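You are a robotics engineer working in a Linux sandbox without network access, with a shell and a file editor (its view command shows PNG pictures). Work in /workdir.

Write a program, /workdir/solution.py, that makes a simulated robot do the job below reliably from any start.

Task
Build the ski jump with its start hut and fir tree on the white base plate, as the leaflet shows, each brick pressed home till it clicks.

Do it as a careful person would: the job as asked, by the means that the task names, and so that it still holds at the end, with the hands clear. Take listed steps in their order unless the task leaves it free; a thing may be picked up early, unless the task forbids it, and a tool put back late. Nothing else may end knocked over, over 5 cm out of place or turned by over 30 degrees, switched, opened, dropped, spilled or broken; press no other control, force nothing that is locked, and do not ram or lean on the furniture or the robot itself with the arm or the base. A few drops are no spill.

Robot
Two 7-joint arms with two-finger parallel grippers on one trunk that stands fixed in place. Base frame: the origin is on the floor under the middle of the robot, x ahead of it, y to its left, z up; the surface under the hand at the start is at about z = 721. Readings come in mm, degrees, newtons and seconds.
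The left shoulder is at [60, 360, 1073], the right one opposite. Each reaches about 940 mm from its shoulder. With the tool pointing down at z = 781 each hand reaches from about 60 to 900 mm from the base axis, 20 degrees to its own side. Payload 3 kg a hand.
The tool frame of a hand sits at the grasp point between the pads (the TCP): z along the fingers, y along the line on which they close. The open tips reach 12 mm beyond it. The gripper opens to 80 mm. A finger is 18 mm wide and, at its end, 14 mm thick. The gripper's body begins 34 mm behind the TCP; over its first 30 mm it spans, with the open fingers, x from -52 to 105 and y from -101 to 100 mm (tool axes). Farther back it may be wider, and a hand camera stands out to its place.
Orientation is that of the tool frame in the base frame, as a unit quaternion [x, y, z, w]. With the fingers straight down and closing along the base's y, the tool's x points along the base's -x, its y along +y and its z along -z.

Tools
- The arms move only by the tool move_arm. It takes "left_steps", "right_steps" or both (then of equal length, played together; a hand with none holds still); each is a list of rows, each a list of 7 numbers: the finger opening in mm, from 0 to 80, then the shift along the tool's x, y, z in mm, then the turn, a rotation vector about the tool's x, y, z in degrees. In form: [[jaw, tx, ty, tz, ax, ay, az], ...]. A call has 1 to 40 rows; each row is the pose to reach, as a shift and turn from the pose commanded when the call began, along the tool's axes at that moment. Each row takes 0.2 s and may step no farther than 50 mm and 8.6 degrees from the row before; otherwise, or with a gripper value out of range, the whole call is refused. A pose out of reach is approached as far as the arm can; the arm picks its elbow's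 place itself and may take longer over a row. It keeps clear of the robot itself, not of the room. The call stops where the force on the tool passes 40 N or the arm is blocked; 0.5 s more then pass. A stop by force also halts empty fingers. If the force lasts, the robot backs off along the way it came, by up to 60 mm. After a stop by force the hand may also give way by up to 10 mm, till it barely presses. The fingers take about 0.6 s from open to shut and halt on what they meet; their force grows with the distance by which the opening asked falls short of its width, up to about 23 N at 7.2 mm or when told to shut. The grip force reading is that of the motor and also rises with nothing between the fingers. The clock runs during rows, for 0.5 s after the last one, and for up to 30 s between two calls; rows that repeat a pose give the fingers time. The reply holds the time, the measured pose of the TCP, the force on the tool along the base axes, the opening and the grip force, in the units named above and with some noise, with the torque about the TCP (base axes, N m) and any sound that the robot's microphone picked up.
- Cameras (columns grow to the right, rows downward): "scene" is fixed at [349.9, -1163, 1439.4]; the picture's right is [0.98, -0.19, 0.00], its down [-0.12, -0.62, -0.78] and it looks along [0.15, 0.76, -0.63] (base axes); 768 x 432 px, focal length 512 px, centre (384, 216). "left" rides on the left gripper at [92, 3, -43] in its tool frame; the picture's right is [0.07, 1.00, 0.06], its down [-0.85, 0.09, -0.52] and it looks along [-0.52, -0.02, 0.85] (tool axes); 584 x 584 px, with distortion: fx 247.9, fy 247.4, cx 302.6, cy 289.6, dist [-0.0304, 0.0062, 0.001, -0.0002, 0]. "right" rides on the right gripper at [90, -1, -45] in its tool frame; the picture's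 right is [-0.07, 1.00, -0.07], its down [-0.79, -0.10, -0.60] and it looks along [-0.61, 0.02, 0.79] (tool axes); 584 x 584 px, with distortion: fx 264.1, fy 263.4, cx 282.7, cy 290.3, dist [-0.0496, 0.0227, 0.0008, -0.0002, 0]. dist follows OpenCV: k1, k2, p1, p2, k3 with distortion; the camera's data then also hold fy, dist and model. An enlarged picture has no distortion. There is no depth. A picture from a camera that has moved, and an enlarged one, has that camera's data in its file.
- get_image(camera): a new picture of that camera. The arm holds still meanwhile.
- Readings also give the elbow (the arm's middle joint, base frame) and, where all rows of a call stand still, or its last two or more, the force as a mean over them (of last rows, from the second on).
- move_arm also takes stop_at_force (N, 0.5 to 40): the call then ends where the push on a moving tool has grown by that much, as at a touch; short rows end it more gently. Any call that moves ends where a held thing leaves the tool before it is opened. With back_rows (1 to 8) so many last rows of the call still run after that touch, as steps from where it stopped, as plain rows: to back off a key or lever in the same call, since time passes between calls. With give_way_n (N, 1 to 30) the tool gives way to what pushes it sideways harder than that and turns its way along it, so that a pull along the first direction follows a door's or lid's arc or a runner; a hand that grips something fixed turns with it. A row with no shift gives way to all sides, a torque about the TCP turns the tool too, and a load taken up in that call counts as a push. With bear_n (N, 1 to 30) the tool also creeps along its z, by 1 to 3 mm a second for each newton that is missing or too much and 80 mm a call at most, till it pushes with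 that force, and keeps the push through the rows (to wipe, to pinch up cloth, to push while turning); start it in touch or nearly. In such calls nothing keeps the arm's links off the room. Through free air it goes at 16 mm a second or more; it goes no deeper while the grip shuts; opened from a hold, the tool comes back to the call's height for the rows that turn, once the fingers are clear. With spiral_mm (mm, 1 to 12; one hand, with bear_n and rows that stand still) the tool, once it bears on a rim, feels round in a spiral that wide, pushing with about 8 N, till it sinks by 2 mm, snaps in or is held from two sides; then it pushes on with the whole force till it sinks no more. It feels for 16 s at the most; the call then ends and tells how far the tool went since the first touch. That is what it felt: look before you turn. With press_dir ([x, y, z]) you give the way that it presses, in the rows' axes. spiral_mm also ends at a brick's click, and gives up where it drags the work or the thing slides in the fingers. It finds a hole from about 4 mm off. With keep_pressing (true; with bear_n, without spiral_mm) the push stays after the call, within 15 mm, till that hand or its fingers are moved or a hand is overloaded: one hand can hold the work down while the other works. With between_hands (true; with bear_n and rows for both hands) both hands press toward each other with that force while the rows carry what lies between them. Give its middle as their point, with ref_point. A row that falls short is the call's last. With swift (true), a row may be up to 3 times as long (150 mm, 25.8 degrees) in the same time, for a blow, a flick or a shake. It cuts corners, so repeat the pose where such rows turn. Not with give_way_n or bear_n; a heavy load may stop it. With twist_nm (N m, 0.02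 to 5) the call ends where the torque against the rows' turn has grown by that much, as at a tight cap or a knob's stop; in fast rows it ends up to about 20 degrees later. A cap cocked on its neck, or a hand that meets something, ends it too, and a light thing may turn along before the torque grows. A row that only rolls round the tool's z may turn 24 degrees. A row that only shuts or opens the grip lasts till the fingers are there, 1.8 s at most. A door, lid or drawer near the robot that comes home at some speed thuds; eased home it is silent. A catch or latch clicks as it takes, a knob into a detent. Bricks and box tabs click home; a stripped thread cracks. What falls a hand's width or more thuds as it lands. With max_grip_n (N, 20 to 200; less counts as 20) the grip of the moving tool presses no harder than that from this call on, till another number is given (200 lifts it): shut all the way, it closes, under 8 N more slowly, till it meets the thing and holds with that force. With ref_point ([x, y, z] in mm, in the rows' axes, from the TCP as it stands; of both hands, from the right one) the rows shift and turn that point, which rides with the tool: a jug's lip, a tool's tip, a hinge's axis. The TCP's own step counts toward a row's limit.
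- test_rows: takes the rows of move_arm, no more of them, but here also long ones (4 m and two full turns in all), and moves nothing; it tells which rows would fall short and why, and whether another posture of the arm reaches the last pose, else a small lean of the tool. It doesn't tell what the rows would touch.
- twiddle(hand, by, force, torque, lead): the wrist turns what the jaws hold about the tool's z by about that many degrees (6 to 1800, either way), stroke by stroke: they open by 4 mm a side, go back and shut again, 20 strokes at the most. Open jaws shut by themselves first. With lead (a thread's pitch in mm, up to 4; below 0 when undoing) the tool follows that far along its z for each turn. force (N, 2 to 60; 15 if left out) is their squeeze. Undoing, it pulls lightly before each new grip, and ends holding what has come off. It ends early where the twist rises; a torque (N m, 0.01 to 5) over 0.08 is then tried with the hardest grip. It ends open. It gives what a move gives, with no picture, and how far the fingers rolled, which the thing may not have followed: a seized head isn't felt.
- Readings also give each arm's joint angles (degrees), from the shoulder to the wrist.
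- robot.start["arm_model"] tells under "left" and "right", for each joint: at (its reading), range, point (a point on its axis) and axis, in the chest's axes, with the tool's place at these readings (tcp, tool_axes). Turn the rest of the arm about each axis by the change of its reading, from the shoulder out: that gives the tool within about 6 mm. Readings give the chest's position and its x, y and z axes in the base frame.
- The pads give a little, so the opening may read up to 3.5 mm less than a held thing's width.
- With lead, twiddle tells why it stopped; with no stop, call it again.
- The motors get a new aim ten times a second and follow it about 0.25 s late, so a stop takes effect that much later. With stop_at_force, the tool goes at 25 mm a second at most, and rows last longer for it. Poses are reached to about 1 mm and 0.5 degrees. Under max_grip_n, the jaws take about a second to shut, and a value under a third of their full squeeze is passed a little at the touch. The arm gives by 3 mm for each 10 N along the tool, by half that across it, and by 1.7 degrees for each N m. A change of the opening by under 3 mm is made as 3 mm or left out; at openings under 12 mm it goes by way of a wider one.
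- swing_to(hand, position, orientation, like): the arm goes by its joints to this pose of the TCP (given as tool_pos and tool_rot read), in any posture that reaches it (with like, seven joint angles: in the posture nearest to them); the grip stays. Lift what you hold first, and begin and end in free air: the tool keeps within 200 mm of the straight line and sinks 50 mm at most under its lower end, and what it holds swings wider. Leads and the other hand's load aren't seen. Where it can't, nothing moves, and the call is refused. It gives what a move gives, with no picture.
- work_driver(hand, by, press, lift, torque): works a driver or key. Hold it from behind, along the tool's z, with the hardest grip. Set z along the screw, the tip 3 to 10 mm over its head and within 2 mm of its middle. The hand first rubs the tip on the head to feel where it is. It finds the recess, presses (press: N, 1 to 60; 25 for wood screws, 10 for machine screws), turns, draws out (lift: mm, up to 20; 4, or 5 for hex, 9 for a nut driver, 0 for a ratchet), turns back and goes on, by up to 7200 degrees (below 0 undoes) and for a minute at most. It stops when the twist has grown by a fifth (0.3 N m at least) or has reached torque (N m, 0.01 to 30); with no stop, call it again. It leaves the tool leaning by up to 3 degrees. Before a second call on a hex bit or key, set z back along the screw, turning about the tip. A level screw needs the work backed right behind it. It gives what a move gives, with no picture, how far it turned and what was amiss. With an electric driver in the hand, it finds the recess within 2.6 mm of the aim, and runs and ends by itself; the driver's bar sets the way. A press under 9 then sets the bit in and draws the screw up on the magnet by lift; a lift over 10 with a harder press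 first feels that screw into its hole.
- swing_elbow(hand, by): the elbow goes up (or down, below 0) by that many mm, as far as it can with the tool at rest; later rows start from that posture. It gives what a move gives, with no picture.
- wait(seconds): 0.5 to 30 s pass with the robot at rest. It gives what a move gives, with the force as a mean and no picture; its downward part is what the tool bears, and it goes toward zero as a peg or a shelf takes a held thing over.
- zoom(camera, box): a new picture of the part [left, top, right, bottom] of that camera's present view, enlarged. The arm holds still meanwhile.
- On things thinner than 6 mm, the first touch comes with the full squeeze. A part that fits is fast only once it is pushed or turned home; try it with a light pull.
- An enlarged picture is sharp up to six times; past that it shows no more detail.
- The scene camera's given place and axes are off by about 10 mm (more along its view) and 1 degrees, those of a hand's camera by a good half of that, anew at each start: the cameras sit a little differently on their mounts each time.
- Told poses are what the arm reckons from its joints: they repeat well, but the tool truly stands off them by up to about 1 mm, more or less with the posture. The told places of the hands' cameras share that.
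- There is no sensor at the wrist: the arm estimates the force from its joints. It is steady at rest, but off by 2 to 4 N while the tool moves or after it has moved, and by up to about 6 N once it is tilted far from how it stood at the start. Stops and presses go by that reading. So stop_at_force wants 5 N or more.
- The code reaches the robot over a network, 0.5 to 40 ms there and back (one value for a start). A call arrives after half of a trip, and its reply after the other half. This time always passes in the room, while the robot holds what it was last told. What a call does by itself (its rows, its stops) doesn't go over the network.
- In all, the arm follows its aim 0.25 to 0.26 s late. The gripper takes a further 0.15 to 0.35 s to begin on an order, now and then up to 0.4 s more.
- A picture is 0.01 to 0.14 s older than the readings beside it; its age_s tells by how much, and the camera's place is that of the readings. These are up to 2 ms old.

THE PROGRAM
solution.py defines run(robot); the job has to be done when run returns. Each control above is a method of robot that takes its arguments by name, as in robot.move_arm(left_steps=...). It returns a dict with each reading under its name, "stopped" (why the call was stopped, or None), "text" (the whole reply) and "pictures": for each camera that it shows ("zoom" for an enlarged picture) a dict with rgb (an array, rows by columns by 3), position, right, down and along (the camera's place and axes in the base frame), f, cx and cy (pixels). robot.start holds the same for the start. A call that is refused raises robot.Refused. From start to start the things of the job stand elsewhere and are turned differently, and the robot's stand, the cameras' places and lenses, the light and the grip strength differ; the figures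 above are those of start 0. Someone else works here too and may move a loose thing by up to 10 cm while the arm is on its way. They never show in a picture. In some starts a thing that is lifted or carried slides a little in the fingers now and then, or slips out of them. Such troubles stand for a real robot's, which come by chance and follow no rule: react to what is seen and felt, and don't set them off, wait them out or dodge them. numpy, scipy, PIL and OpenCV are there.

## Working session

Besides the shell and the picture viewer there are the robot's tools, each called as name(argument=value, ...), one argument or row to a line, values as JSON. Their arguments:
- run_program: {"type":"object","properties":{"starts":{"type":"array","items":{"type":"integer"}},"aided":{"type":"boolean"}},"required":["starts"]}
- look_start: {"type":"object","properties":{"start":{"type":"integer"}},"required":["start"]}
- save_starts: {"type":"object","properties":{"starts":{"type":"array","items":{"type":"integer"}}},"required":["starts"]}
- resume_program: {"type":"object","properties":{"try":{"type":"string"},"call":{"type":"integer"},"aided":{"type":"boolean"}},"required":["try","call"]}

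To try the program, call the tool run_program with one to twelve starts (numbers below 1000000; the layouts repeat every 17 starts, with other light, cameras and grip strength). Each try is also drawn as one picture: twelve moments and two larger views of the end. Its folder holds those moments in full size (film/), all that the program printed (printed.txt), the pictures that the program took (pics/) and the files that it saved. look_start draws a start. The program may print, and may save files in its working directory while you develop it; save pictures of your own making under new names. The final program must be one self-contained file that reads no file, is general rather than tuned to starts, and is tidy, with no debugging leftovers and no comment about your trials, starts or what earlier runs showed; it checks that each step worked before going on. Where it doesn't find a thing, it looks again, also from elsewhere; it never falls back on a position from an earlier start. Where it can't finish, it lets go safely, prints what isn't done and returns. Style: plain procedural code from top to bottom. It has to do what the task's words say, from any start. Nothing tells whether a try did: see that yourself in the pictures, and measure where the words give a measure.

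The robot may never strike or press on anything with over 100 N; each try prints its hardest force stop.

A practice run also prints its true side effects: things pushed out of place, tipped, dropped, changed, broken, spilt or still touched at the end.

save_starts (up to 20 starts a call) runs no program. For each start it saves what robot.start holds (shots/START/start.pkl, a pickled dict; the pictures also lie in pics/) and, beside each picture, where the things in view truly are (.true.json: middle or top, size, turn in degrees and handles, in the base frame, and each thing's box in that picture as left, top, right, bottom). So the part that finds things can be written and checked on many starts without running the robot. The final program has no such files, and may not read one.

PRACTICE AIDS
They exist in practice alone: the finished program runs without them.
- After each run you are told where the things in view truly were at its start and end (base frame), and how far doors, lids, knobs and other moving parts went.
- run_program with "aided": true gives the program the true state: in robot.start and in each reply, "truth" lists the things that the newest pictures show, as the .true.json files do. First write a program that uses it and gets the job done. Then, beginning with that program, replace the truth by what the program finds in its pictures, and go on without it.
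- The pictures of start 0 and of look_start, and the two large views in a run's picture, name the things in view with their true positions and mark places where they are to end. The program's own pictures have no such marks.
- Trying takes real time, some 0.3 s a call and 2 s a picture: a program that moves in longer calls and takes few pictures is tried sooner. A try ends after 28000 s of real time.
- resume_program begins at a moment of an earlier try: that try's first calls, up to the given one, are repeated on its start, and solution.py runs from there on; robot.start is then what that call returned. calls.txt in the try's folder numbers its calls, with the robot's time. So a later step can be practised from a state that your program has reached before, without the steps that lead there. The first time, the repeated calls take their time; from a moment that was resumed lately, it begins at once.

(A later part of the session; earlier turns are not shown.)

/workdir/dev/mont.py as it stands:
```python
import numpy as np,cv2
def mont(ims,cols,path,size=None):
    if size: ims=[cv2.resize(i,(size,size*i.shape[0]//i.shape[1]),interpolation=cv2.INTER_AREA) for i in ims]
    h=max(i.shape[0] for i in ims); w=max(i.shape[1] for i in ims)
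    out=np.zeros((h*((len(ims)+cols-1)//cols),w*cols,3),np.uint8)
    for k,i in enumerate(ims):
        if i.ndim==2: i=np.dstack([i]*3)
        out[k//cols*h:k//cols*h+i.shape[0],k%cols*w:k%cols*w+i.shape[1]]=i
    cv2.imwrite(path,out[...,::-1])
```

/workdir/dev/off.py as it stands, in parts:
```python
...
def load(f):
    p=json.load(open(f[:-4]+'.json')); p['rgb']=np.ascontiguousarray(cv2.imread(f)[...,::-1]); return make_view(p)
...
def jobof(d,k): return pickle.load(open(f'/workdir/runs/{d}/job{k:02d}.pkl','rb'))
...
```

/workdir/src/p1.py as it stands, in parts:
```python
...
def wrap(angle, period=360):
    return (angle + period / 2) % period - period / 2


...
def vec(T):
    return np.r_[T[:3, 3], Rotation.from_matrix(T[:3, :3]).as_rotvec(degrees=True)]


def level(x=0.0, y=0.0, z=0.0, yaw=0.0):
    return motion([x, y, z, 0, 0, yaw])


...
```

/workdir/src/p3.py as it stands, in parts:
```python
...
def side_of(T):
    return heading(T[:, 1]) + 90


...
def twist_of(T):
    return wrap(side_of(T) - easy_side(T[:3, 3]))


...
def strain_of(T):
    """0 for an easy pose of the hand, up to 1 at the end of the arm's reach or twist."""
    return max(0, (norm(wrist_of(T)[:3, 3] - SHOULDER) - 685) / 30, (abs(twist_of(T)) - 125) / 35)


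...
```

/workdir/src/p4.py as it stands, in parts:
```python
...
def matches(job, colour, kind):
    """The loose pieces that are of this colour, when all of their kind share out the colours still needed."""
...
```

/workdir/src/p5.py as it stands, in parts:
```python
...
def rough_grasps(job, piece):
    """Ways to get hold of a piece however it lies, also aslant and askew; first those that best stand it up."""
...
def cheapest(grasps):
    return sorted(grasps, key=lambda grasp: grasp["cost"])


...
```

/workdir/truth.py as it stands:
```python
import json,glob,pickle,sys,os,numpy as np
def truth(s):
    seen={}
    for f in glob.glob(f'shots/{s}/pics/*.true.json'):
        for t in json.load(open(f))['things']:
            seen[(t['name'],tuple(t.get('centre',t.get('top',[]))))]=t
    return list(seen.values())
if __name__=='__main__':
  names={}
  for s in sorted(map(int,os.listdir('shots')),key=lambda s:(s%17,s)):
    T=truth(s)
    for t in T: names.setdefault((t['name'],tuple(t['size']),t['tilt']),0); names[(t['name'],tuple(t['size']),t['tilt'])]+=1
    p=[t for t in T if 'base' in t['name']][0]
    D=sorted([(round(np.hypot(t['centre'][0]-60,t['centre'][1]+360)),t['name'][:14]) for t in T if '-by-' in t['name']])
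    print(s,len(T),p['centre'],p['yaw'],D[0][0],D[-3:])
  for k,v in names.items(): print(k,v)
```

run_program(
  starts=[103,113,115,118,105,102],
)

```text
start 103: the program ran to its end; ended at 397 s after 297 calls; force stops 0; side effects: none; picture: runs/036_start103/film.png
truly, at the start (base frame, mm): white base plate middle [625.0, -280.0, 730.0], turned 139.0 degrees; grey two-by-four brick middle [363.0, -89.0, 737.0], turned 115.0 degrees; grey two-by-two brick middle [452.0, -278.0, 737.0], turned 144.0 degrees; blue two-by-three sloped brick middle [797.0, -569.0, 737.0], turned -114.0 degrees; red two-by-four brick middle [389.0, -33.0, 737.0], turned -46.0 degrees; blue two-by-three sloped brick middle [673.0, -496.0, 737.0], turned 131.0 degrees; grey two-by-two brick middle [537.0, -36.0, 737.0], turned 152.0 degrees; blue two-by-three sloped brick middle [709.0, -574.0, 737.0], turned -37.0 degrees; blue one-by-two building tile middle [475.0, -133.0, 728.0], turned -49.0 degrees; orange two-by-two sloped brick middle [847.0, -454.0, 737.0], turned 156.0 degrees; yellow three-by-four building plate middle [926.0, -470.0, 730.0], turned -45.0 degrees; red one-by-two window frame middle [657.0, -434.0, 746.0], turned -49.0 degrees; red one-by-two window frame middle [506.0, -85.0, 746.0], turned 138.0 degrees; black two-by-four building plate middle [303.0, -111.0, 730.0], turned -66.0 degrees; brown two-by-two brick middle [456.0, -22.0, 737.0], turned -26.0 degrees; red two-by-two sloped brick middle [525.0, -174.0, 737.0], turned 127.0 degrees
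truly, at the end (base frame, mm): white base plate middle [623.0, -280.0, 730.0], turned 139.0 degrees; grey two-by-four brick middle [554.0, -261.0, 743.0], turned -41.0 degrees; grey two-by-two brick middle [590.0, -293.0, 743.0], turned 49.0 degrees; blue two-by-three sloped brick middle [620.0, -320.0, 743.0], turned -41.0 degrees; red two-by-four brick middle [554.0, -261.0, 762.0], turned 139.0 degrees; blue two-by-three sloped brick middle [596.0, -298.0, 762.0], turned -41.0 degrees; grey two-by-two brick middle [542.0, -251.0, 782.0], turned 139.0 degrees; blue two-by-three sloped brick middle [572.0, -277.0, 782.0], turned -41.0 degrees; blue one-by-two building tile middle [644.0, -341.0, 735.0], turned 49.0 degrees; orange two-by-two sloped brick middle [770.0, -509.0, 737.0], turned -180.0 degrees; yellow three-by-four building plate middle [966.0, -482.0, 730.0], turned -79.0 degrees; red one-by-two window frame middle [657.0, -434.0, 746.0], turned -49.0 degrees; red one-by-two window frame middle [506.0, -85.0, 746.0], turned 138.0 degrees; black two-by-four building plate middle [303.0, -111.0, 730.0], turned -66.0 degrees; brown two-by-two brick middle [456.0, -22.0, 737.0], turned -26.0 degrees; red two-by-two sloped brick middle [525.0, -174.0, 737.0], turned 127.0 degrees

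start 113: the program ran to its end; ended at 974 s after 766 calls; force stops 1, the hardest at 40 N; side effects: none; picture: runs/036_start113/film.png
truly, at the start (base frame, mm): white base plate middle [622.0, -359.0, 721.0], turned 152.0 degrees; grey two-by-four brick middle [709.0, -624.0, 728.0], turned -47.0 degrees; grey two-by-two brick middle [866.0, -692.0, 728.0], turned 130.0 degrees; blue two-by-three sloped brick middle [483.0, -258.0, 728.0], turned 0.0 degrees; red two-by-four brick middle [383.0, -58.0, 728.0], turned -47.0 degrees; blue two-by-three sloped brick middle [653.0, -530.0, 728.0], turned 126.0 degrees; grey two-by-two brick middle [434.0, -126.0, 728.0], turned 114.0 degrees; blue two-by-three sloped brick middle [776.0, -623.0, 728.0], turned -85.0 degrees; blue one-by-two building tile middle [433.0, -217.0, 719.0], turned -85.0 degrees; orange two-by-two sloped brick middle [572.0, -116.0, 728.0], turned 127.0 degrees; yellow three-by-four building plate middle [814.0, -490.0, 721.0], turned -73.0 degrees; red one-by-two window frame middle [693.0, -505.0, 737.0], turned -62.0 degrees; red one-by-two window frame middle [514.0, -105.0, 737.0], turned 146.0 degrees; black two-by-four building plate middle [339.0, -125.0, 721.0], turned -76.0 degrees; brown two-by-two brick middle [591.0, -192.0, 728.0], turned -27.0 degrees; red two-by-two sloped brick middle [437.0, -19.0, 728.0], turned 167.0 degrees
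truly, at the end (base frame, mm): white base plate middle [620.0, -363.0, 721.0], turned 152.0 degrees; grey two-by-four brick middle [549.0, -362.0, 734.0], turned 152.0 degrees; grey two-by-two brick middle [535.0, -354.0, 773.0], turned 62.0 degrees; blue two-by-three sloped brick middle [598.0, -388.0, 754.0], turned -28.0 degrees; red two-by-four brick middle [549.0, -361.0, 753.0], turned 152.0 degrees; blue two-by-three sloped brick middle [570.0, -373.0, 773.0], turned -28.0 degrees; grey two-by-two brick middle [591.0, -384.0, 734.0], turned 152.0 degrees; blue two-by-three sloped brick middle [626.0, -403.0, 734.0], turned -28.0 degrees; blue one-by-two building tile middle [655.0, -418.0, 726.0], turned 62.0 degrees; orange two-by-two sloped brick middle [676.0, -429.0, 734.0], turned 152.0 degrees; yellow three-by-four building plate middle [542.0, -357.0, 785.0], turned -118.0 degrees; red one-by-two window frame middle [546.0, -332.0, 808.0], turned -28.0 degrees; red one-by-two window frame middle [524.0, -375.0, 808.0], turned 152.0 degrees; black two-by-four building plate middle [535.0, -353.0, 830.0], turned 62.0 degrees; brown two-by-two brick middle [678.0, -358.0, 734.0], turned -28.0 degrees; red two-by-two sloped brick middle [528.0, -367.0, 843.0], turned -118.0 degrees

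start 115: the program ran to its end; ended at 1258 s after 594 calls; force stops 2, the hardest at 41 N; side effects: none; picture: runs/036_start115/film.png
truly, at the start (base frame, mm): white base plate middle [609.0, -373.0, 720.0], turned 117.0 degrees; grey two-by-four brick middle [522.0, -64.0, 726.0], turned -51.0 degrees; grey two-by-two brick middle [446.0, -162.0, 726.0], turned 118.0 degrees; blue two-by-three sloped brick middle [325.0, -111.0, 726.0], turned -87.0 degrees; red two-by-four brick middle [447.0, -256.0, 726.0], turned -72.0 degrees; blue two-by-three sloped brick middle [553.0, -605.0, 726.0], turned 97.0 degrees; grey two-by-two brick middle [482.0, -346.0, 726.0], turned 138.0 degrees; blue two-by-three sloped brick middle [544.0, -210.0, 726.0], turned 110.0 degrees; blue one-by-two building tile middle [391.0, -371.0, 718.0], turned -90.0 degrees; orange two-by-two sloped brick middle [770.0, -532.0, 726.0], turned 113.0 degrees; yellow three-by-four building plate middle [718.0, -577.0, 720.0], turned -53.0 degrees; red one-by-two window frame middle [553.0, -533.0, 736.0], turned -86.0 degrees; red one-by-two window frame middle [402.0, -261.0, 736.0], turned 113.0 degrees; black two-by-four building plate middle [282.0, -178.0, 720.0], turned -63.0 degrees; brown two-by-two brick middle [854.0, -735.0, 726.0], turned -75.0 degrees; red two-by-two sloped brick middle [661.0, -627.0, 726.0], turned 124.0 degrees
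truly, at the end (base frame, mm): white base plate middle [321.0, -138.0, 741.0], turned -60.0 degrees; grey two-by-four brick middle [381.0, -179.0, 751.0], turned -60.0 degrees; grey two-by-two brick middle [445.0, -161.0, 726.0], turned 118.0 degrees; blue two-by-three sloped brick middle [327.0, -104.0, 726.0], turned -87.0 degrees; red two-by-four brick middle [381.0, -180.0, 771.0], turned 120.0 degrees; blue two-by-three sloped brick middle [553.0, -605.0, 726.0], turned 97.0 degrees; grey two-by-two brick middle [357.0, -137.0, 754.0], turned -151.0 degrees; blue two-by-three sloped brick middle [537.0, -205.0, 726.0], turned 110.0 degrees; blue one-by-two building tile middle [391.0, -371.0, 718.0], turned -90.0 degrees; orange two-by-two sloped brick middle [770.0, -532.0, 726.0], turned 113.0 degrees; yellow three-by-four building plate middle [718.0, -577.0, 720.0], turned -53.0 degrees; red one-by-two window frame middle [553.0, -533.0, 736.0], turned -86.0 degrees; red one-by-two window frame middle [349.0, -250.0, 723.0], turned 62.0 degrees; black two-by-four building plate middle [282.0, -178.0, 720.0], turned -63.0 degrees; brown two-by-two brick middle [854.0, -735.0, 726.0], turned -75.0 degrees; red two-by-two sloped brick middle [661.0, -627.0, 726.0], turned 124.0 degrees

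start 118: the program ran to its end; ended at 790 s after 631 calls; force stops 0; side effects: none; picture: runs/036_start118/film.png
truly, at the start (base frame, mm): white base plate middle [615.0, -345.0, 735.0], turned 130.0 degrees; grey two-by-four brick middle [366.0, -122.0, 741.0], turned 113.0 degrees; grey two-by-two brick middle [482.0, -354.0, 741.0], turned 138.0 degrees; blue two-by-three sloped brick middle [559.0, -196.0, 741.0], turned -47.0 degrees; red two-by-four brick middle [728.0, -771.0, 741.0], turned -65.0 degrees; blue two-by-three sloped brick middle [517.0, -517.0, 741.0], turned 95.0 degrees; grey two-by-two brick middle [702.0, -671.0, 741.0], turned 120.0 degrees; blue two-by-three sloped brick middle [585.0, -658.0, 741.0], turned -63.0 degrees; blue one-by-two building tile middle [301.0, -213.0, 732.0], turned -23.0 degrees; orange two-by-two sloped brick middle [755.0, -704.0, 741.0], turned 132.0 degrees; yellow three-by-four building plate middle [750.0, -571.0, 735.0], turned -60.0 degrees; red one-by-two window frame middle [624.0, -554.0, 751.0], turned -51.0 degrees; red one-by-two window frame middle [442.0, -133.0, 751.0], turned 116.0 degrees; black two-by-four building plate middle [278.0, -129.0, 735.0], turned -35.0 degrees; brown two-by-two brick middle [397.0, -199.0, 741.0], turned -46.0 degrees; red two-by-two sloped brick middle [368.0, -279.0, 741.0], turned 86.0 degrees
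truly, at the end (base frame, mm): white base plate middle [611.0, -349.0, 735.0], turned 129.0 degrees; grey two-by-four brick middle [546.0, -320.0, 747.0], turned -51.0 degrees; grey two-by-two brick middle [536.0, -307.0, 786.0], turned -51.0 degrees; blue two-by-three sloped brick middle [561.0, -338.0, 786.0], turned -51.0 degrees; red two-by-four brick middle [546.0, -319.0, 767.0], turned 129.0 degrees; blue two-by-three sloped brick middle [581.0, -363.0, 767.0], turned -51.0 degrees; blue two-by-three sloped brick middle [602.0, -388.0, 747.0], turned -51.0 degrees; blue one-by-two building tile middle [622.0, -413.0, 739.0], turned 39.0 degrees; orange two-by-two sloped brick middle [637.0, -431.0, 747.0], turned 129.0 degrees; yellow three-by-four building plate middle [541.0, -313.0, 799.0], turned -141.0 degrees; red one-by-two window frame middle [556.0, -291.0, 821.0], turned -51.0 degrees; red one-by-two window frame middle [518.0, -321.0, 822.0], turned 129.0 degrees; black two-by-four building plate middle [538.0, -306.0, 844.0], turned -141.0 degrees; brown two-by-two brick middle [666.0, -366.0, 747.0], turned -51.0 degrees; red two-by-two sloped brick middle [550.0, -296.0, 856.0], turned 39.0 degrees; red two-by-two sloped brick middle [525.0, -316.0, 857.0], turned -141.0 degrees

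start 105: the program ran to its end; ended at 1031 s after 855 calls; force stops 1, the hardest at 40 N; side effects: none; picture: runs/036_start105/film.png
truly, at the start (base frame, mm): white base plate middle [656.0, -310.0, 723.0], turned 138.0 degrees; grey two-by-four brick middle [448.0, 43.0, 730.0], turned 149.0 degrees; grey two-by-two brick middle [666.0, -492.0, 730.0], turned 178.0 degrees; blue two-by-three sloped brick middle [773.0, -396.0, 730.0], turned -134.0 degrees; red two-by-four brick middle [362.0, -36.0, 730.0], turned -44.0 degrees; blue two-by-three sloped brick middle [457.0, -112.0, 730.0], turned 143.0 degrees; grey two-by-two brick middle [898.0, -533.0, 730.0], turned 168.0 degrees; blue two-by-three sloped brick middle [713.0, -549.0, 730.0], turned -38.0 degrees; blue one-by-two building tile middle [367.0, -102.0, 721.0], turned -61.0 degrees; orange two-by-two sloped brick middle [404.0, -192.0, 730.0], turned 120.0 degrees; yellow three-by-four building plate middle [840.0, -341.0, 723.0], turned -41.0 degrees; red one-by-two window frame middle [723.0, -456.0, 739.0], turned -65.0 degrees; red one-by-two window frame middle [463.0, -24.0, 739.0], turned 113.0 degrees; black two-by-four building plate middle [302.0, -75.0, 723.0], turned -64.0 degrees; brown two-by-two brick middle [550.0, -192.0, 730.0], turned -72.0 degrees; red two-by-two sloped brick middle [570.0, -134.0, 730.0], turned 145.0 degrees
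truly, at the end (base frame, mm): white base plate middle [657.0, -309.0, 723.0], turned 141.0 degrees; grey two-by-four brick middle [587.0, -293.0, 736.0], turned -39.0 degrees; grey two-by-two brick middle [625.0, -323.0, 736.0], turned 51.0 degrees; blue two-by-three sloped brick middle [656.0, -349.0, 736.0], turned -39.0 degrees; red two-by-four brick middle [587.0, -293.0, 755.0], turned 141.0 degrees; blue two-by-three sloped brick middle [631.0, -328.0, 755.0], turned -39.0 degrees; grey two-by-two brick middle [575.0, -283.0, 775.0], turned 51.0 degrees; blue two-by-three sloped brick middle [606.0, -308.0, 775.0], turned -39.0 degrees; blue one-by-two building tile middle [681.0, -369.0, 728.0], turned -129.0 degrees; orange two-by-two sloped brick middle [699.0, -384.0, 736.0], turned 141.0 degrees; yellow three-by-four building plate middle [581.0, -288.0, 788.0], turned -129.0 degrees; red one-by-two window frame middle [590.0, -264.0, 810.0], turned -39.0 degrees; red one-by-two window frame middle [560.0, -301.0, 810.0], turned 141.0 degrees; black two-by-four building plate middle [576.0, -282.0, 832.0], turned -129.0 degrees; brown two-by-two brick middle [715.0, -314.0, 736.0], turned 141.0 degrees; red two-by-two sloped brick middle [586.0, -270.0, 845.0], turned 51.0 degrees

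start 102: the program ran to its end; ended at 754 s after 588 calls; force stops 0; side effects: none; picture: runs/036_start102/film.png
truly, at the start (base frame, mm): white base plate middle [567.0, -448.0, 727.0], turned 130.0 degrees; grey two-by-four brick middle [541.0, -629.0, 733.0], turned 136.0 degrees; grey two-by-two brick middle [401.0, -418.0, 733.0], turned 82.0 degrees; blue two-by-three sloped brick middle [388.0, -249.0, 733.0], turned -58.0 degrees; red two-by-four brick middle [648.0, -668.0, 733.0], turned -125.0 degrees; blue two-by-three sloped brick middle [702.0, -613.0, 733.0], turned 59.0 degrees; grey two-by-two brick middle [586.0, -704.0, 733.0], turned 142.0 degrees; blue two-by-three sloped brick middle [782.0, -771.0, 733.0], turned -55.0 degrees; blue one-by-two building tile middle [349.0, -337.0, 724.0], turned -86.0 degrees; orange two-by-two sloped brick middle [519.0, -551.0, 733.0], turned 93.0 degrees; yellow three-by-four building plate middle [796.0, -636.0, 727.0], turned 25.0 degrees; red one-by-two window frame middle [641.0, -577.0, 743.0], turned -51.0 degrees; red one-by-two window frame middle [435.0, -138.0, 743.0], turned 139.0 degrees; black two-by-four building plate middle [282.0, -148.0, 727.0], turned -54.0 degrees; brown two-by-two brick middle [484.0, -265.0, 733.0], turned -61.0 degrees; red two-by-two sloped brick middle [527.0, -307.0, 733.0], turned 92.0 degrees
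truly, at the end (base frame, mm): white base plate middle [563.0, -445.0, 727.0], turned 130.0 degrees; grey two-by-four brick middle [497.0, -417.0, 739.0], turned -50.0 degrees; grey two-by-two brick middle [528.0, -454.0, 739.0], turned 130.0 degrees; blue two-by-three sloped brick middle [554.0, -484.0, 739.0], turned -50.0 degrees; red two-by-four brick middle [497.0, -417.0, 759.0], turned 130.0 degrees; blue two-by-three sloped brick middle [533.0, -460.0, 759.0], turned -50.0 degrees; grey two-by-two brick middle [487.0, -404.0, 778.0], turned 40.0 degrees; blue two-by-three sloped brick middle [513.0, -435.0, 778.0], turned -50.0 degrees; blue one-by-two building tile middle [574.0, -509.0, 731.0], turned 40.0 degrees; orange two-by-two sloped brick middle [589.0, -527.0, 739.0], turned 130.0 degrees; yellow three-by-four building plate middle [492.0, -410.0, 791.0], turned 40.0 degrees; red one-by-two window frame middle [506.0, -389.0, 813.0], turned -50.0 degrees; red one-by-two window frame middle [469.0, -419.0, 813.0], turned 130.0 degrees; black two-by-four building plate middle [488.0, -404.0, 835.0], turned -140.0 degrees; brown two-by-two brick middle [618.0, -462.0, 739.0], turned -50.0 degrees; red two-by-two sloped brick middle [475.0, -414.0, 848.0], turned -140.0 degrees
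```

```bash
cd /workdir && dev/ev 036 && dev/ck 036
```

```text
== 036_start102
-1  missing [] 19 68.8
7 2x3 slope 271 put 1.0|LOST 306.9 ('2x3 slope', array([691.8, -691.4, 794.4])) True|STOP 306.9 slip r1|srch|new 2x3 slope [694 -696 -89] 0.87 -132 0.64 []|dabs 3
19 check round 636 The ski jump, the start hut and the fir tree are built.
== 036_start103
-1  missing [] 19 63.6
0 2x4 brick 63 gone 2x4 brick [364.25 -88.55]|srch|new 2x4 brick [421 -135 116] 0.94 90 0.02 []
6 tile 255 dabs 3
8 3x4 plate 321 srch|new 3x4 plate [967 -481 101] 0.85 40 0.79 []|put 1.0|put 1.0|put 1.0|put 1.0|put 1.0|Not built in: yellow 3x4 plate, orange 2x2 slope, red window
== 036_start105
-1  missing [] 19 61.5
9 2x2 slope 377 CHECK firm up 2 1
10 window 445 fallen 723 -456 737 u1 0.79 55|CHECK firm up 6 2
13 2x4 plate 576 dabs 3
14 2x2 slope 606 dabs 3
15 2x2 slope 635 dabs 3
16 4x4 plate 664 gone 4x4 plate [862.17 -470.67]|new 4x4 plate [866 -469 40] 0.67 125 0.71 []|put 1.0|STOP 718.7 limit r1
18 round brick 752 fallen 818 -538 728 u1 0.7 44|CHECK firm up 19 2
19 check round 914 CHECK hidden click ('red', '2x2 slope', 1, 3, 17, 90)|The ski jump, the start hut and the fir tree are built.
== 036_start113
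-1  missing [] 19 70.3
10 window 408 srch|fallen 539 -355 797 u0.02 0.89 63|put 1.0|dabs 3|seated 7
13 2x4 plate 622 STOP 630.8 touch r14|dabs 6
16 4x4 plate 734 put 1.0|STOP 790.5 limit r1
19 check round 856 The ski jump, the start hut and the fir tree are built.
== 036_start115
-1  missing [] 19 64.6
2 2x4 brick 123 STOP 152.9 limit r1|refound [-0.18 0.22 0 0 0 -0.11] 0.57|srch|fallen 551 -330 749 u1 0.8 136|refound [-124.7 -59.83 0 0 0 10.64] 0.22|refound [-124.73 -59.7 0 0 0 10.92] 0.22|refound [-124.69 -59.71 0 0 0 10.9] 0.22|put 1.0|STOP 274.5 touch r3|gone 2x4 brick [468.47 -242.26]|refound [-159.34 -65.55 0 0 0 76.25] 0.26|refound [-160.07 -65.94 0 0 0 76.94] 0.23|refound [-151.09 -71.84 0 0 0 78.6] 0.27|srch|gone window [403.14 -261.21]|gone 2x2 brick [446.51 -162.3]|gone 2x3 slope [544.28 -210.3]|new 2x3 slope [538 -205 109] 0.62 -124 0.39 []|new 2x2 brick [
== 036_start118
-1  missing [] 19 62.3
4 2x2 brick 182 gone 2x2 brick [481.62 -352.99]|srch|new 2x2 brick [472 -411 46] 0.93 -81 0.06 []
15 2x2 slope 516 dabs 3
18 round brick 632 LOST 641.8 ('round brick', array([681.6, -583.2, 793.3])) Tr|STOP 641.8 slip r3|srch|new round brick [677 -587 39] 0.89 132 0.68 []
19 check round 673 The ski jump, the start hut and the fir tree are built.
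036_start102 0:-0.3(-0.2 .84) 1:-0.3(-0.3 .71) 2:-0.1(-0.5 .84) 3:-0.0(-0.3 .9) 4:-0.3(0.1 .86) 5:0.1(-1.0 .78) 6:-0.0(0.2 .94) 7:-0.2(-0.4 .82) 8:0.1(0.3 .84) 9:0.4(-0.2 .89) 10:0.1(0.1 .87) 11:-0.2(-0.1 .89) 12:-0.3(-0.4 .83) 13:0.2(-0.2 .66) 14:-0.2(-0.7 .85) 15:0.1(-0.2 .76) 16:0.3(-0.2 .82) 17:0.3(0.5 .81) 18:-0.5(0.0 .82) 19:
036_start103 0:0.9(0.0 .87) 1:0.3(0.2 .79) 2:0.0(-0.1 .83) 3:-0.1(-0.1 .93) 4:0.0(-0.2 .86) 5:0.5(-0.6 .73) 6:0.5(0.5 .97) 7:0.3(-0.4 .85) 8:
036_start105 0:-0.1(-0.3 .74) 1:-0.0(0.5 .67) 2:-0.2(-0.4 .75) 3:-0.2(-1.2 .81) 4:0.1(-0.1 .83) 5:-0.0(-1.4 .72) 6:0.6(0.1 .89) 7:-0.4(-1.3 .8) 8:0.3(0.5 .72) 9:-0.0,popmodel,1.0(0.1 .86) 10:0.1,popunload(-0.6 .79) 11:0.2(-0.2 .83) 12:-0.4(-0.6 .76) 13:3.9,0.9(0.1 .75) 14:0.9(0.2 .83) 15:1.0(0.3 .75) 16:1.0(-0.3 .72) 17:0.1(0.5 .68) 18:-0.3(-0.6 .69) 19:popPRESS,1.2
036_start113 0:-0.3(0.2 .85) 1:0.2(-0.1 .8) 2:-0.2(0.1 .85) 3:0.5(0.1 .92) 4:-0.2(0.1 .87) 5:-0.1(0.4 .8) 6:0.3(0.4 .93) 7:-0.1(0.1 .81) 8:-0.5(-0.0 .9) 9:0.3(0.1 .9) 10:-0.2(-0.3 .91) 11:-0.2(-0.0 .92) 12:-0.1(-0.1 .84) 13:0.3(-0.1 .81) 14:-0.1(-0.8 .86) 15:-0.1(-0.0 .84) 16:0.8(-0.0 .89) 17:0.0(0.4 .87) 18:-0.2(-0.0 .87) 19:
036_start115 0:-0.6(-0.3 .78) 1:-0.4(0.5 .69) 2:2.0(-0.2 .75)
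036_start118 0:-0.2(-0.2 .83) 1:0.0(-0.5 .73) 2:-0.1(-0.3 .83) 3:-0.3(-0.4 .9) 4:-0.1(-0.2 .84) 5:-0.3(-0.9 .74) 6:0.2(0.1 .92) 7:-0.3(-0.6 .84) 8:0.9(0.0 .89) 9:0.4(-0.7 .79) 10:-0.0(-0.1 .89) 11:-0.2(-0.1 .86) 12:-0.1(-0.3 .82) 13:0.1(-0.5 .79) 14:-0.4(-0.5 .86) 15:0.4(-0.0 .8) 16:0.6(-0.2 .82) 17:-0.7(0.4 .78) 18:-0.5(0.2 .82) 19:pop0.1
```

View /workdir/runs/036_start115/film.png

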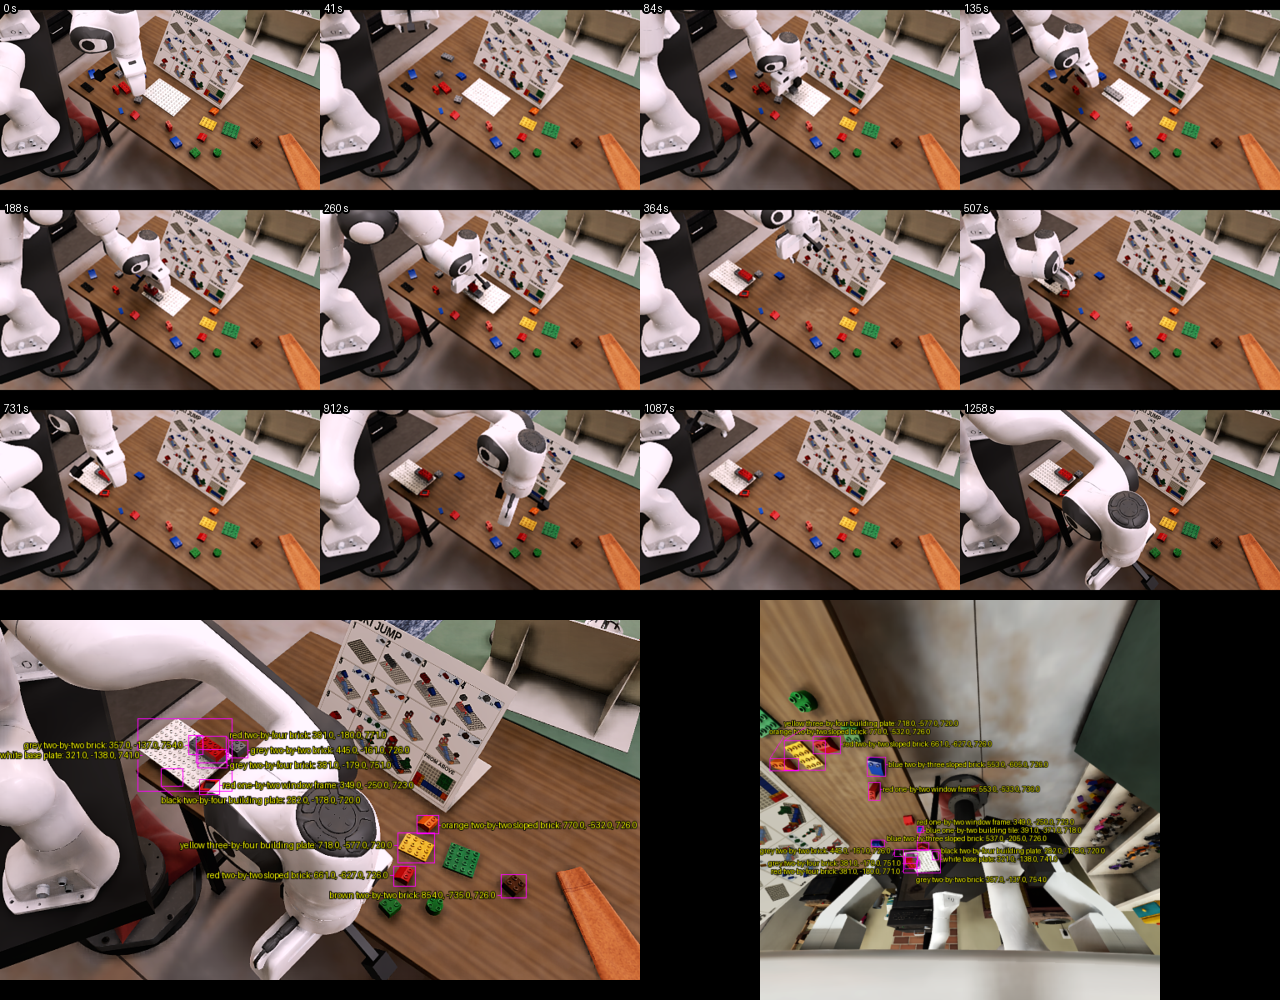

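```bash
cd /workdir && awk '/^STEP/{n++} n==3' runs/036_start115/printed.txt | cut -c1-170 | head -90
```

```text
STEP ('red', '2x4 brick', 2, 2, 3, 0) 123.3
  take 2x4 brick [ 447.33 -255.73  713.04    0.      0.    108.02] twist -42 cost 1.88 jaw 78 up [ 0.  0. -1.]
     at [ 447. -256.  782.] off [-0.6 -0.2  0.4 -0.1  0.1  0. ] tw -42 [  3.  17.   9. 154. -15.  10.   8.]
   seen [ 0.23  0.04 -0.23  0.    0.   -0.23] 0.81 127 35
   down [ 0.07 -0.16  0.11  0.1   0.13  0.07] [ 0.4 -0.2 -0.4]
   shut 63.1 24.9 [ 0.4  0.  -0.4]
     at [ 551. -331.  787.] off [-0.3 -0.2  0.   0.1  0.1  0. ] tw -22 [-10.  24.  11. 137. -14.  20. -13.]
   model [-0.2   0.33  0.3  -0.27 -0.02 -0.07] 0.67 150 1138
   in hand [-0.07  0.08 -0.1  -0.27  0.25  0.29] 0.78 1
   slack 4.7 side -90 twist -23 [-10.1, 24.0, 11.4, 137.3, -13.5, 19.8, -13.1]
    steer [-0.91  0.09  5.39  0.19 -0.13 -0.22] [ 0.4  0.6 -0.7]
    dab [-0.21 -0.01  2.99 -0.06 -0.07  0.26] [-2.4 -0.1  4.6] aim [ 0.45 -0.05]
    press -0.1 [-0.01  0.09  2.89 -0.06 -0.07  0.26] [-3.6 -0.9  7.8]
   unload [-0.9  0.1  0.3]
   model [-0.03 -0.31 -0.21 -0.32  0.   -0.08] 0.55 148 1414
   seated [ 0.   -0.05  2.79 -0.23 -0.24  0.03] 0.74
   PRESS ('red', '2x4 brick', 2, 2, 3, 0) False 144.9
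     at [ 550. -330.  798.] off [-0.7  0.  -0.3  0.1  0.   0. ] tw -22 [-10.  22.  12. 138. -12.  21. -14.]
   model [-0.01  0.38 -0.09 -0.27  0.01  0.01] 0.56 144 1380
    press 3.2 [-0.74 -0.02  5.02 -0.   -0.    0.03] [-1.1 -0.2  3.4]
    press 1.4 [-0.74 -0.02  4.92 -0.03  0.11  0.03] [-2.2 -0.5  7.5]
    press -0.4 [-0.54 -0.02  4.82 -0.03  0.11  0.03] [-3.1 -0.4 10.5]
    press -2.2 [-0.74 -0.02  4.72  0.03 -0.11  0.03] [-1.9  0.5 14.1]
    press -4.0 [-0.64  0.08  4.22  0.03 -0.11  0.03] [-3.3  0.3 18.7]
   heard click 
   STOP 152.9 stopped in row 1 (right hand): the force on the tool passed its limit at 40 N (the readings are from after the stop); the commanded pose is now the measured
    press 2.0 [-0.04 -0.62  2.02 -0.   -0.    0.03] [ 1.3  0.7 -2.3]
   model [-0.03  0.7   0.1  -0.17 -0.03 -0.03] 0.64 198 1406
   seated [-0.09  0.3  -0.12  0.55  0.28  0.36] 0.75
   PRESS ('red', '2x4 brick', 2, 2, 3, 0) False 155.9
     at [ 552. -330.  799.] off [ 0.   0.  -0.1  0.  -0.1 -0.1] tw -22 [-10.  22.  12. 138. -12.  21. -14.]
   model [ 0.29  0.06  0.   -0.21 -0.09 -0.05] 0.66 196 1382
    press 3.2 [-0.19  0.21  3.21  0.03 -0.11 -0.  ] [0.2 0.  0.5]
    press 1.4 [-0.19  0.21  1.91  0.03 -0.11 -0.  ] [ 0.2 -0.4  1.9]
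    press -0.4 [-0.09  0.21  1.91  0.03 -0.11 -0.  ] [-1.3 -0.1  5.6]
    press -2.2 [-0.09  0.21  1.91  0.03 -0.11 -0.  ] [-2.8 -0.5 10.3]
    press -4.0 [-0.09  0.21  1.91 -0.06 -0.25 -0.  ] [-2.2 -1.3 14.1]
    press -5.8 [-0.09  0.21  1.81 -0.06 -0.25 -0.  ] [-4.2 -1.7 19.3]
    press -7.6 [-0.09  0.21  1.81 -0.06 -0.25 -0.  ] [-4.7  0.3 23.3]
    press -9.4 [-0.09  0.21  1.81  0.08 -0.34 -0.  ] [-3.6 -0.6 25.6]
    press -11.2 [-0.09  0.21  1.81  0.08 -0.34 -0.  ] [-5.2 -0.8 30.6]
    press -12.7 [-0.19  0.21  1.81  0.02 -0.58 -0.  ] [-3.3  0.5 34.1]
   model [-0.57 -0.43 -0.22 -0.21 -0.06  0.04] 0.64 201 1410
   seated [-0.07  0.32 -0.24  0.41  0.12  0.19] 0.74
   PRESS ('red', '2x4 brick', 2, 2, 3, 0) False 169.6
     at [ 550. -329.  798.] off [-1.1  0.3 -0.3  0.  -0.1 -0. ] tw -22 [-10.  22.  12. 138. -12.  21. -14.]
   model [ 0.11 -0.02  0.28 -0.22 -0.07  0.  ] 0.65 187 1382
    press 3.2 [-0.36  0.63  2.75  0.03 -0.11 -0.04] [ 0.1 -0.2  0.6]
    press 1.4 [-0.16  0.43  1.85  0.03 -0.11 -0.04] [-1.1 -0.3  1.7]
    press -0.4 [-0.16  0.43  1.85  0.03 -0.11 -0.04] [-2.1 -0.4  5.6]
    press -2.2 [-0.06  0.43  1.85  0.03 -0.11 -0.04] [-3.7 -0.5 10.5]
    press -4.0 [-0.06  0.43  1.85 -0.06 -0.25 -0.04] [-2.4  0.7 13.9]
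    press -5.8 [-0.06  0.43  1.75 -0.06 -0.25 -0.04] [-4.2  0.5 18.8]
    press -7.6 [-0.06  0.43  1.75  0.08 -0.34 -0.04] [-3.  -0.5 21. ]
    press -9.4 [-0.06  0.43  1.75  0.08 -0.34 -0.04] [-4.5 -0.5 25.9]
    press -11.2 [-0.06  0.43  1.75 -0.01 -0.47 -0.04] [-3.8 -1.4 30. ]
    press -12.9 [-0.06  0.43  1.75 -0.01 -0.47 -0.04] [-5.3 -1.6 34.4]
   model [-0.15 -0.08 -0.35 -0.24 -0.08 -0.  ] 0.64 201 1409
   seated [-0.08  0.34 -0.22  0.54  0.25  0.27] 0.75
   PRESS ('red', '2x4 brick', 2, 2, 3, 0) False 183.7
     at [ 551. -329.  798.] off [-0.6  0.4 -0.1  0.  -0.1 -0. ] tw -22 [-10.  22.  12. 138. -12.  21. -14.]
   model [-0.04  0.06  0.04 -0.24 -0.09 -0.01] 0.65 186 1382
    press 3.2 [-0.26  0.85  3.26  0.03 -0.11 -0.03] [ 0.3 -0.3  0.7]
    press 1.4 [-0.06  0.75  2.06  0.03 -0.11 -0.03] [-0.3 -0.4  3.6]
    press -0.4 [ 0.04  0.75  2.06  0.03 -0.11 -0.03] [-2.3 -0.4  8.3]
    press -2.2 [ 0.04  0.75  2.06  0.03 -0.11 -0.03] [-1.7  1.3 10.3]
    press -4.0 [ 0.04  0.75  2.06 -0.06 -0.25 -0.03] [-1.7  0.5 14.7]
    press -5.8 [ 0.04  0.75  1.96 -0.06 -0.25 -0.03] [-3.3  0.4 19.6]
    press -7.6 [ 0.04  0.75  1.96 -0.06 -0.25 -0.03] [-5.1  0.3 24.4]
    press -9.4 [ 0.04  0.75  1.96  0.08 -0.34 -0.03] [-4.  -0.5 28.3]
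    press -11.2 [ 0.04  0.75  1.96  0.08 -0.34 -0.03] [-5.2 -0.7 30.9]
    press -12.6 [ 0.04  0.75  1.96 -0.01 -0.47 -0.03] [-4.6 -1.6 35.2]
   model [ 0.03  0.16  0.11 -0.17 -0.01  0.13] 0.64 202 1407
   seated [-0.09  0.29 -0.17  0.4   0.21  0.22] 0.74
   PRESS ('red', '2x4 brick', 2, 2, 3, 0) False 197.8
     at [ 551. -329.  798.] off [-0.6  0.3 -0.2  0.1 -0.1 -0.2] tw -22 [-10.  22.  12. 138. -12.  21. -14.]
   model [ 0.11 -0.2  -0.01 -0.19 -0.03 -0.03] 0.65 193 1382
    press 3.2 [-0.41  0.3   3.05  0.03 -0.11 -0.13] [-0.6 -0.1 -0.4]
    press 1.4 [-0.41 -0.    2.15  0.03 -0.11 -0.13] [-0.9  0.3  1.3]
    press -0.4 [-0.41 -0.    2.15  0.03 -0.11 -0.13] [-2.9  0.3  6.7]
    press -2.2 [-0.41  0.1   2.15  0.03 -0.11 -0.13] [-1.6 -0.6  8.5]
    press -4.0 [-0.41  0.1   2.15  0.05 -0.22 -0.27] [-3.4 -0.7 13.5]
    press -5.8 [-0.41  0.1   2.05  0.05 -0.22 -0.27] [-5.3 -1.  18.3]
    press -7.6 [-0.41  0.1   2.05  0.08 -0.33 -0.27] [-3.6  0.2 22.3]
    press -9.4 [-0.41  0.1   2.05  0.08 -0.33 -0.27] [-5.2  0.  26.6]
    press -11.2 [-0.41  0.1   2.05 -0.01 -0.47 -0.27] [-3.9 -0.8 28.9]
    press -13.0 [-0.41  0.1   2.05 -0.01 -0.47 -0.27] [-5.4 -0.9 33.7]
   model [-0.11  0.2   0.01 -0.24 -0.1  -0.05] 0.63 193 1407
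   seated [-0.07  0.38 -0.25  0.57  0.13  0.2 ] 0.75
   PRESS ('red', '2x4 brick', 2, 2, 3, 0) False 212.0
```

```bash
cd /workdir && awk '/^STEP/{n++} n==9' runs/036_start103/printed.txt | grep -v '^ *at ' | cut -c1-170 | head -50; grep -n "3x4" runs/036_start103/printed.txt | cut -c1-150 | head
```

```text
STEP ('yellow', '3x4 plate', 1.5, 2, 9, 90) 321.6
  take 3x4 plate [ 927.46 -469.62  723.69    0.      0.    134.65] twist -54 cost 5.45 jaw 78 up [-0.45  0.   -0.89]
   seen [-0.04  1.   -0.28  0.    0.   -0.13] 0.89 192 50
   down [-0.63 -0.38  0.01 -0.25 -0.05 -0.29] [-2.8 -1.1  0.2]
   shut 0.0 15.9 [-3.3 -1.9 -0.2]
   refound [-0.35  0.33  0.    0.    0.    0.01] 0.88
search [ 903.48 -478.89  723.69]
   new 3x4 plate [ 967. -481.  101.] 0.85 40 0.79 []
  take 2x2 slope [ 847.47 -453.07  723.69    0.      0.    155.84] twist -62 cost -0.1 jaw 45 up [-0.21  0.   -0.98]
   seen [ 0.57  0.74 -0.28  0.    0.   -0.1 ] 0.84 76 -20
   down [-0.15 -0.44  0.1  -0.14  0.05 -0.34] [-3.1 -0.8  0.6]
   shut 31.2 21.0 [-2.8 -0.9  0.6]
  put down [ 770.   -508.89  723.69    0.      0.    180.  ] up 1.0 [-0.21  0.   -0.98]
   in hand [ 0.43 -0.37  0.01 -0.38 -0.88  0.91] 0.84 1
   unload [-1.4 -0.8 -0.1]
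  take round brick [ 889.04 -578.36  723.69    0.      0.     88.35] twist -32 cost 1.42 jaw 46 up [-0.45  0.   -0.89]
   seen [-0.41  0.34 -0.2   0.    0.    0.41] 0.79 58 12
   down [-0.2   0.38  0.34 -0.21  0.04 -0.13] [-4.8 -0.7  1. ]
   shut 30.8 21.3 [-5.1 -0.9  0.8]
  put down [ 696.24 -507.29  723.69    0.      0.    120.  ] up 1.0 [-0.45  0.   -0.89]
   in hand [ -0.46   0.33 -19.34   2.16   0.38  -0.01] 0.59 11
  put down [ 697.27 -507.23  723.69    0.      0.    119.98] up 1.0 [-0.48  0.   -0.87]
   in hand [-0.18  1.57 -8.87 -3.13  1.06  0.2 ] 0.45 11
  put down [ 693.98 -509.41  723.69    0.      0.    120.23] up 1.0 [-0.44  0.   -0.9 ]
   in hand [ 0.42 -4.84  2.56  0.93 -1.69  1.06] 0.51 11
  put down [ 698.56 -506.18  723.69    0.      0.    121.28] up 1.0 [-0.45  0.   -0.89]
   in hand [-0.16  1.91 -4.4   2.38  1.02  0.78] 0.48 11
   unload [-3.5  0.1  1.3]
Not built in: yellow 3x4 plate, orange 2x2 slope, red window, red window, brown 2x2 brick, black 2x4 plate, red 2x2 slope, red 2x2 slope, green 4x4 plate, green 2x2 brick
                                                                                                                                                                          
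36:   new 3x4 plate [ 927. -470.  135.] 0.9 40 0.86 []
257:STEP ('yellow', '3x4 plate', 1.5, 2, 9, 90) 321.6
258:  take 3x4 plate [ 927.46 -469.62  723.69    0.      0.    134.65] twist -54 cost 5.45 jaw 78 up [-0.45  0.   -0.89]
267:   new 3x4 plate [ 967. -481.  101.] 0.85 40 0.79 []
295:Not built in: yellow 3x4 plate, orange 2x2 slope, red window, red window, brown 2x2 brick, black 2x4 plate, red 2x2 slope, red 2x2 slope, green 4x
```

```bash
cd /workdir && cat > /tmp/t1.py <<'EOF'
exec(open('/workdir/dev/off.py').read())
job=jobof('036_start103',8); job['lens']=pickle.load(open(glob.glob('/workdir/shots/*/start.pkl')[0],'rb'))['pictures']['right']
job['reply']={'right_opening':60}
p=matches(job,'yellow','3x4 plate')[0]
print(vec(job['easel'][0][1]), vec(job['plate']))
for q in job['loose']: print(q['kind'],q['T'][:2,3].round(),end='; ')
def lst():
    r=rough_grasps(job,p); print(len(r))
    for g in cheapest(r)[:14]:
        T=p['T']@g['G']; print(round(g['cost'],2),'w',round(g['width']),'jaw',round(g['jaw']),'G',g['G'][:3,3].round(1),'side',round(wrap(side_of(g['G']))),'tilt',round(np.degrees(np.arcsin(T[2,0]))),'tw',round(twist_of(T)),'strain',round(strain_of(T),2))
lst()
fc=forearm_clear; forearm_clear=lambda *a: True
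lst()
forearm_clear=fc
p['T']=level(967,-481,p['T'][2,3],101); lst()
EOF
python /tmp/t1.py; grep -h "take 3x4" runs/*_start1/printed.txt runs/*_start18/printed.txt 2>/dev/null| cut -c1-170
```

```text
[ 772.38 -231.79  723.69    0.      0.    -41.18] [ 623.52 -279.37  723.46    0.      0.    -41.42]
4x4 plate [ 753. -385.]; 2x2 slope [ 526. -174.]; window [ 659. -434.]; 2x2 slope [ 848. -453.]; round brick [ 889. -578.]; 2x2 slope [ 814. -653.]; 3x4 plate [ 927. -470.]; 2x2 brick [ 438. -206.]; window [507. -85.]; 2x2 brick [457. -21.]; 2x4 plate [ 304. -110.]; 5
5.1 w 47 jaw 78 G [ 4.   2.3 16.6] side -150 tilt 35 tw 127 strain 0.91
5.3 w 47 jaw 78 G [26.7  2.3 16.6] side -150 tilt 35 tw 126 strain 0.35
5.37 w 47 jaw 78 G [27.6  2.8 16.5] side -150 tilt 45 tw 126 strain 0.13
5.45 w 47 jaw 78 G [25.9  1.8 16.4] side 30 tilt -27 tw -54 strain 0.73
5.48 w 47 jaw 78 G [25.6  1.7 16.3] side -150 tilt 25 tw 126 strain 0.86
5
5.1 w 47 jaw 78 G [ 4.   2.3 16.6] side -150 tilt 35 tw 127 strain 0.91
5.3 w 47 jaw 78 G [26.7  2.3 16.6] side -150 tilt 35 tw 126 strain 0.35
5.37 w 47 jaw 78 G [27.6  2.8 16.5] side -150 tilt 45 tw 126 strain 0.13
5.45 w 47 jaw 78 G [25.9  1.8 16.4] side 30 tilt -27 tw -54 strain 0.73
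5.48 w 47 jaw 78 G [25.6  1.7 16.3] side -150 tilt 25 tw 126 strain 0.86
0
  take 3x4 plate [ 927.34 -470.53  134.76] twist 127 cost 4.57 jaw 78.39972375637907 G [   3.97    2.29   16.57  -45.39  -12.16 -143.94]
  take 3x4 plate [ 780.68 -522.62   90.  ] twist 58 cost 1.46 jaw 61.7 G [  0.    0.   13.5  -0.   -0.  180. ]
  take 3x4 plate [ 787.41 -534.04  121.25] twist 90 cost 1.53 jaw 61.7 G [  0.    0.   13.5  -0.   -0.  180. ]
```

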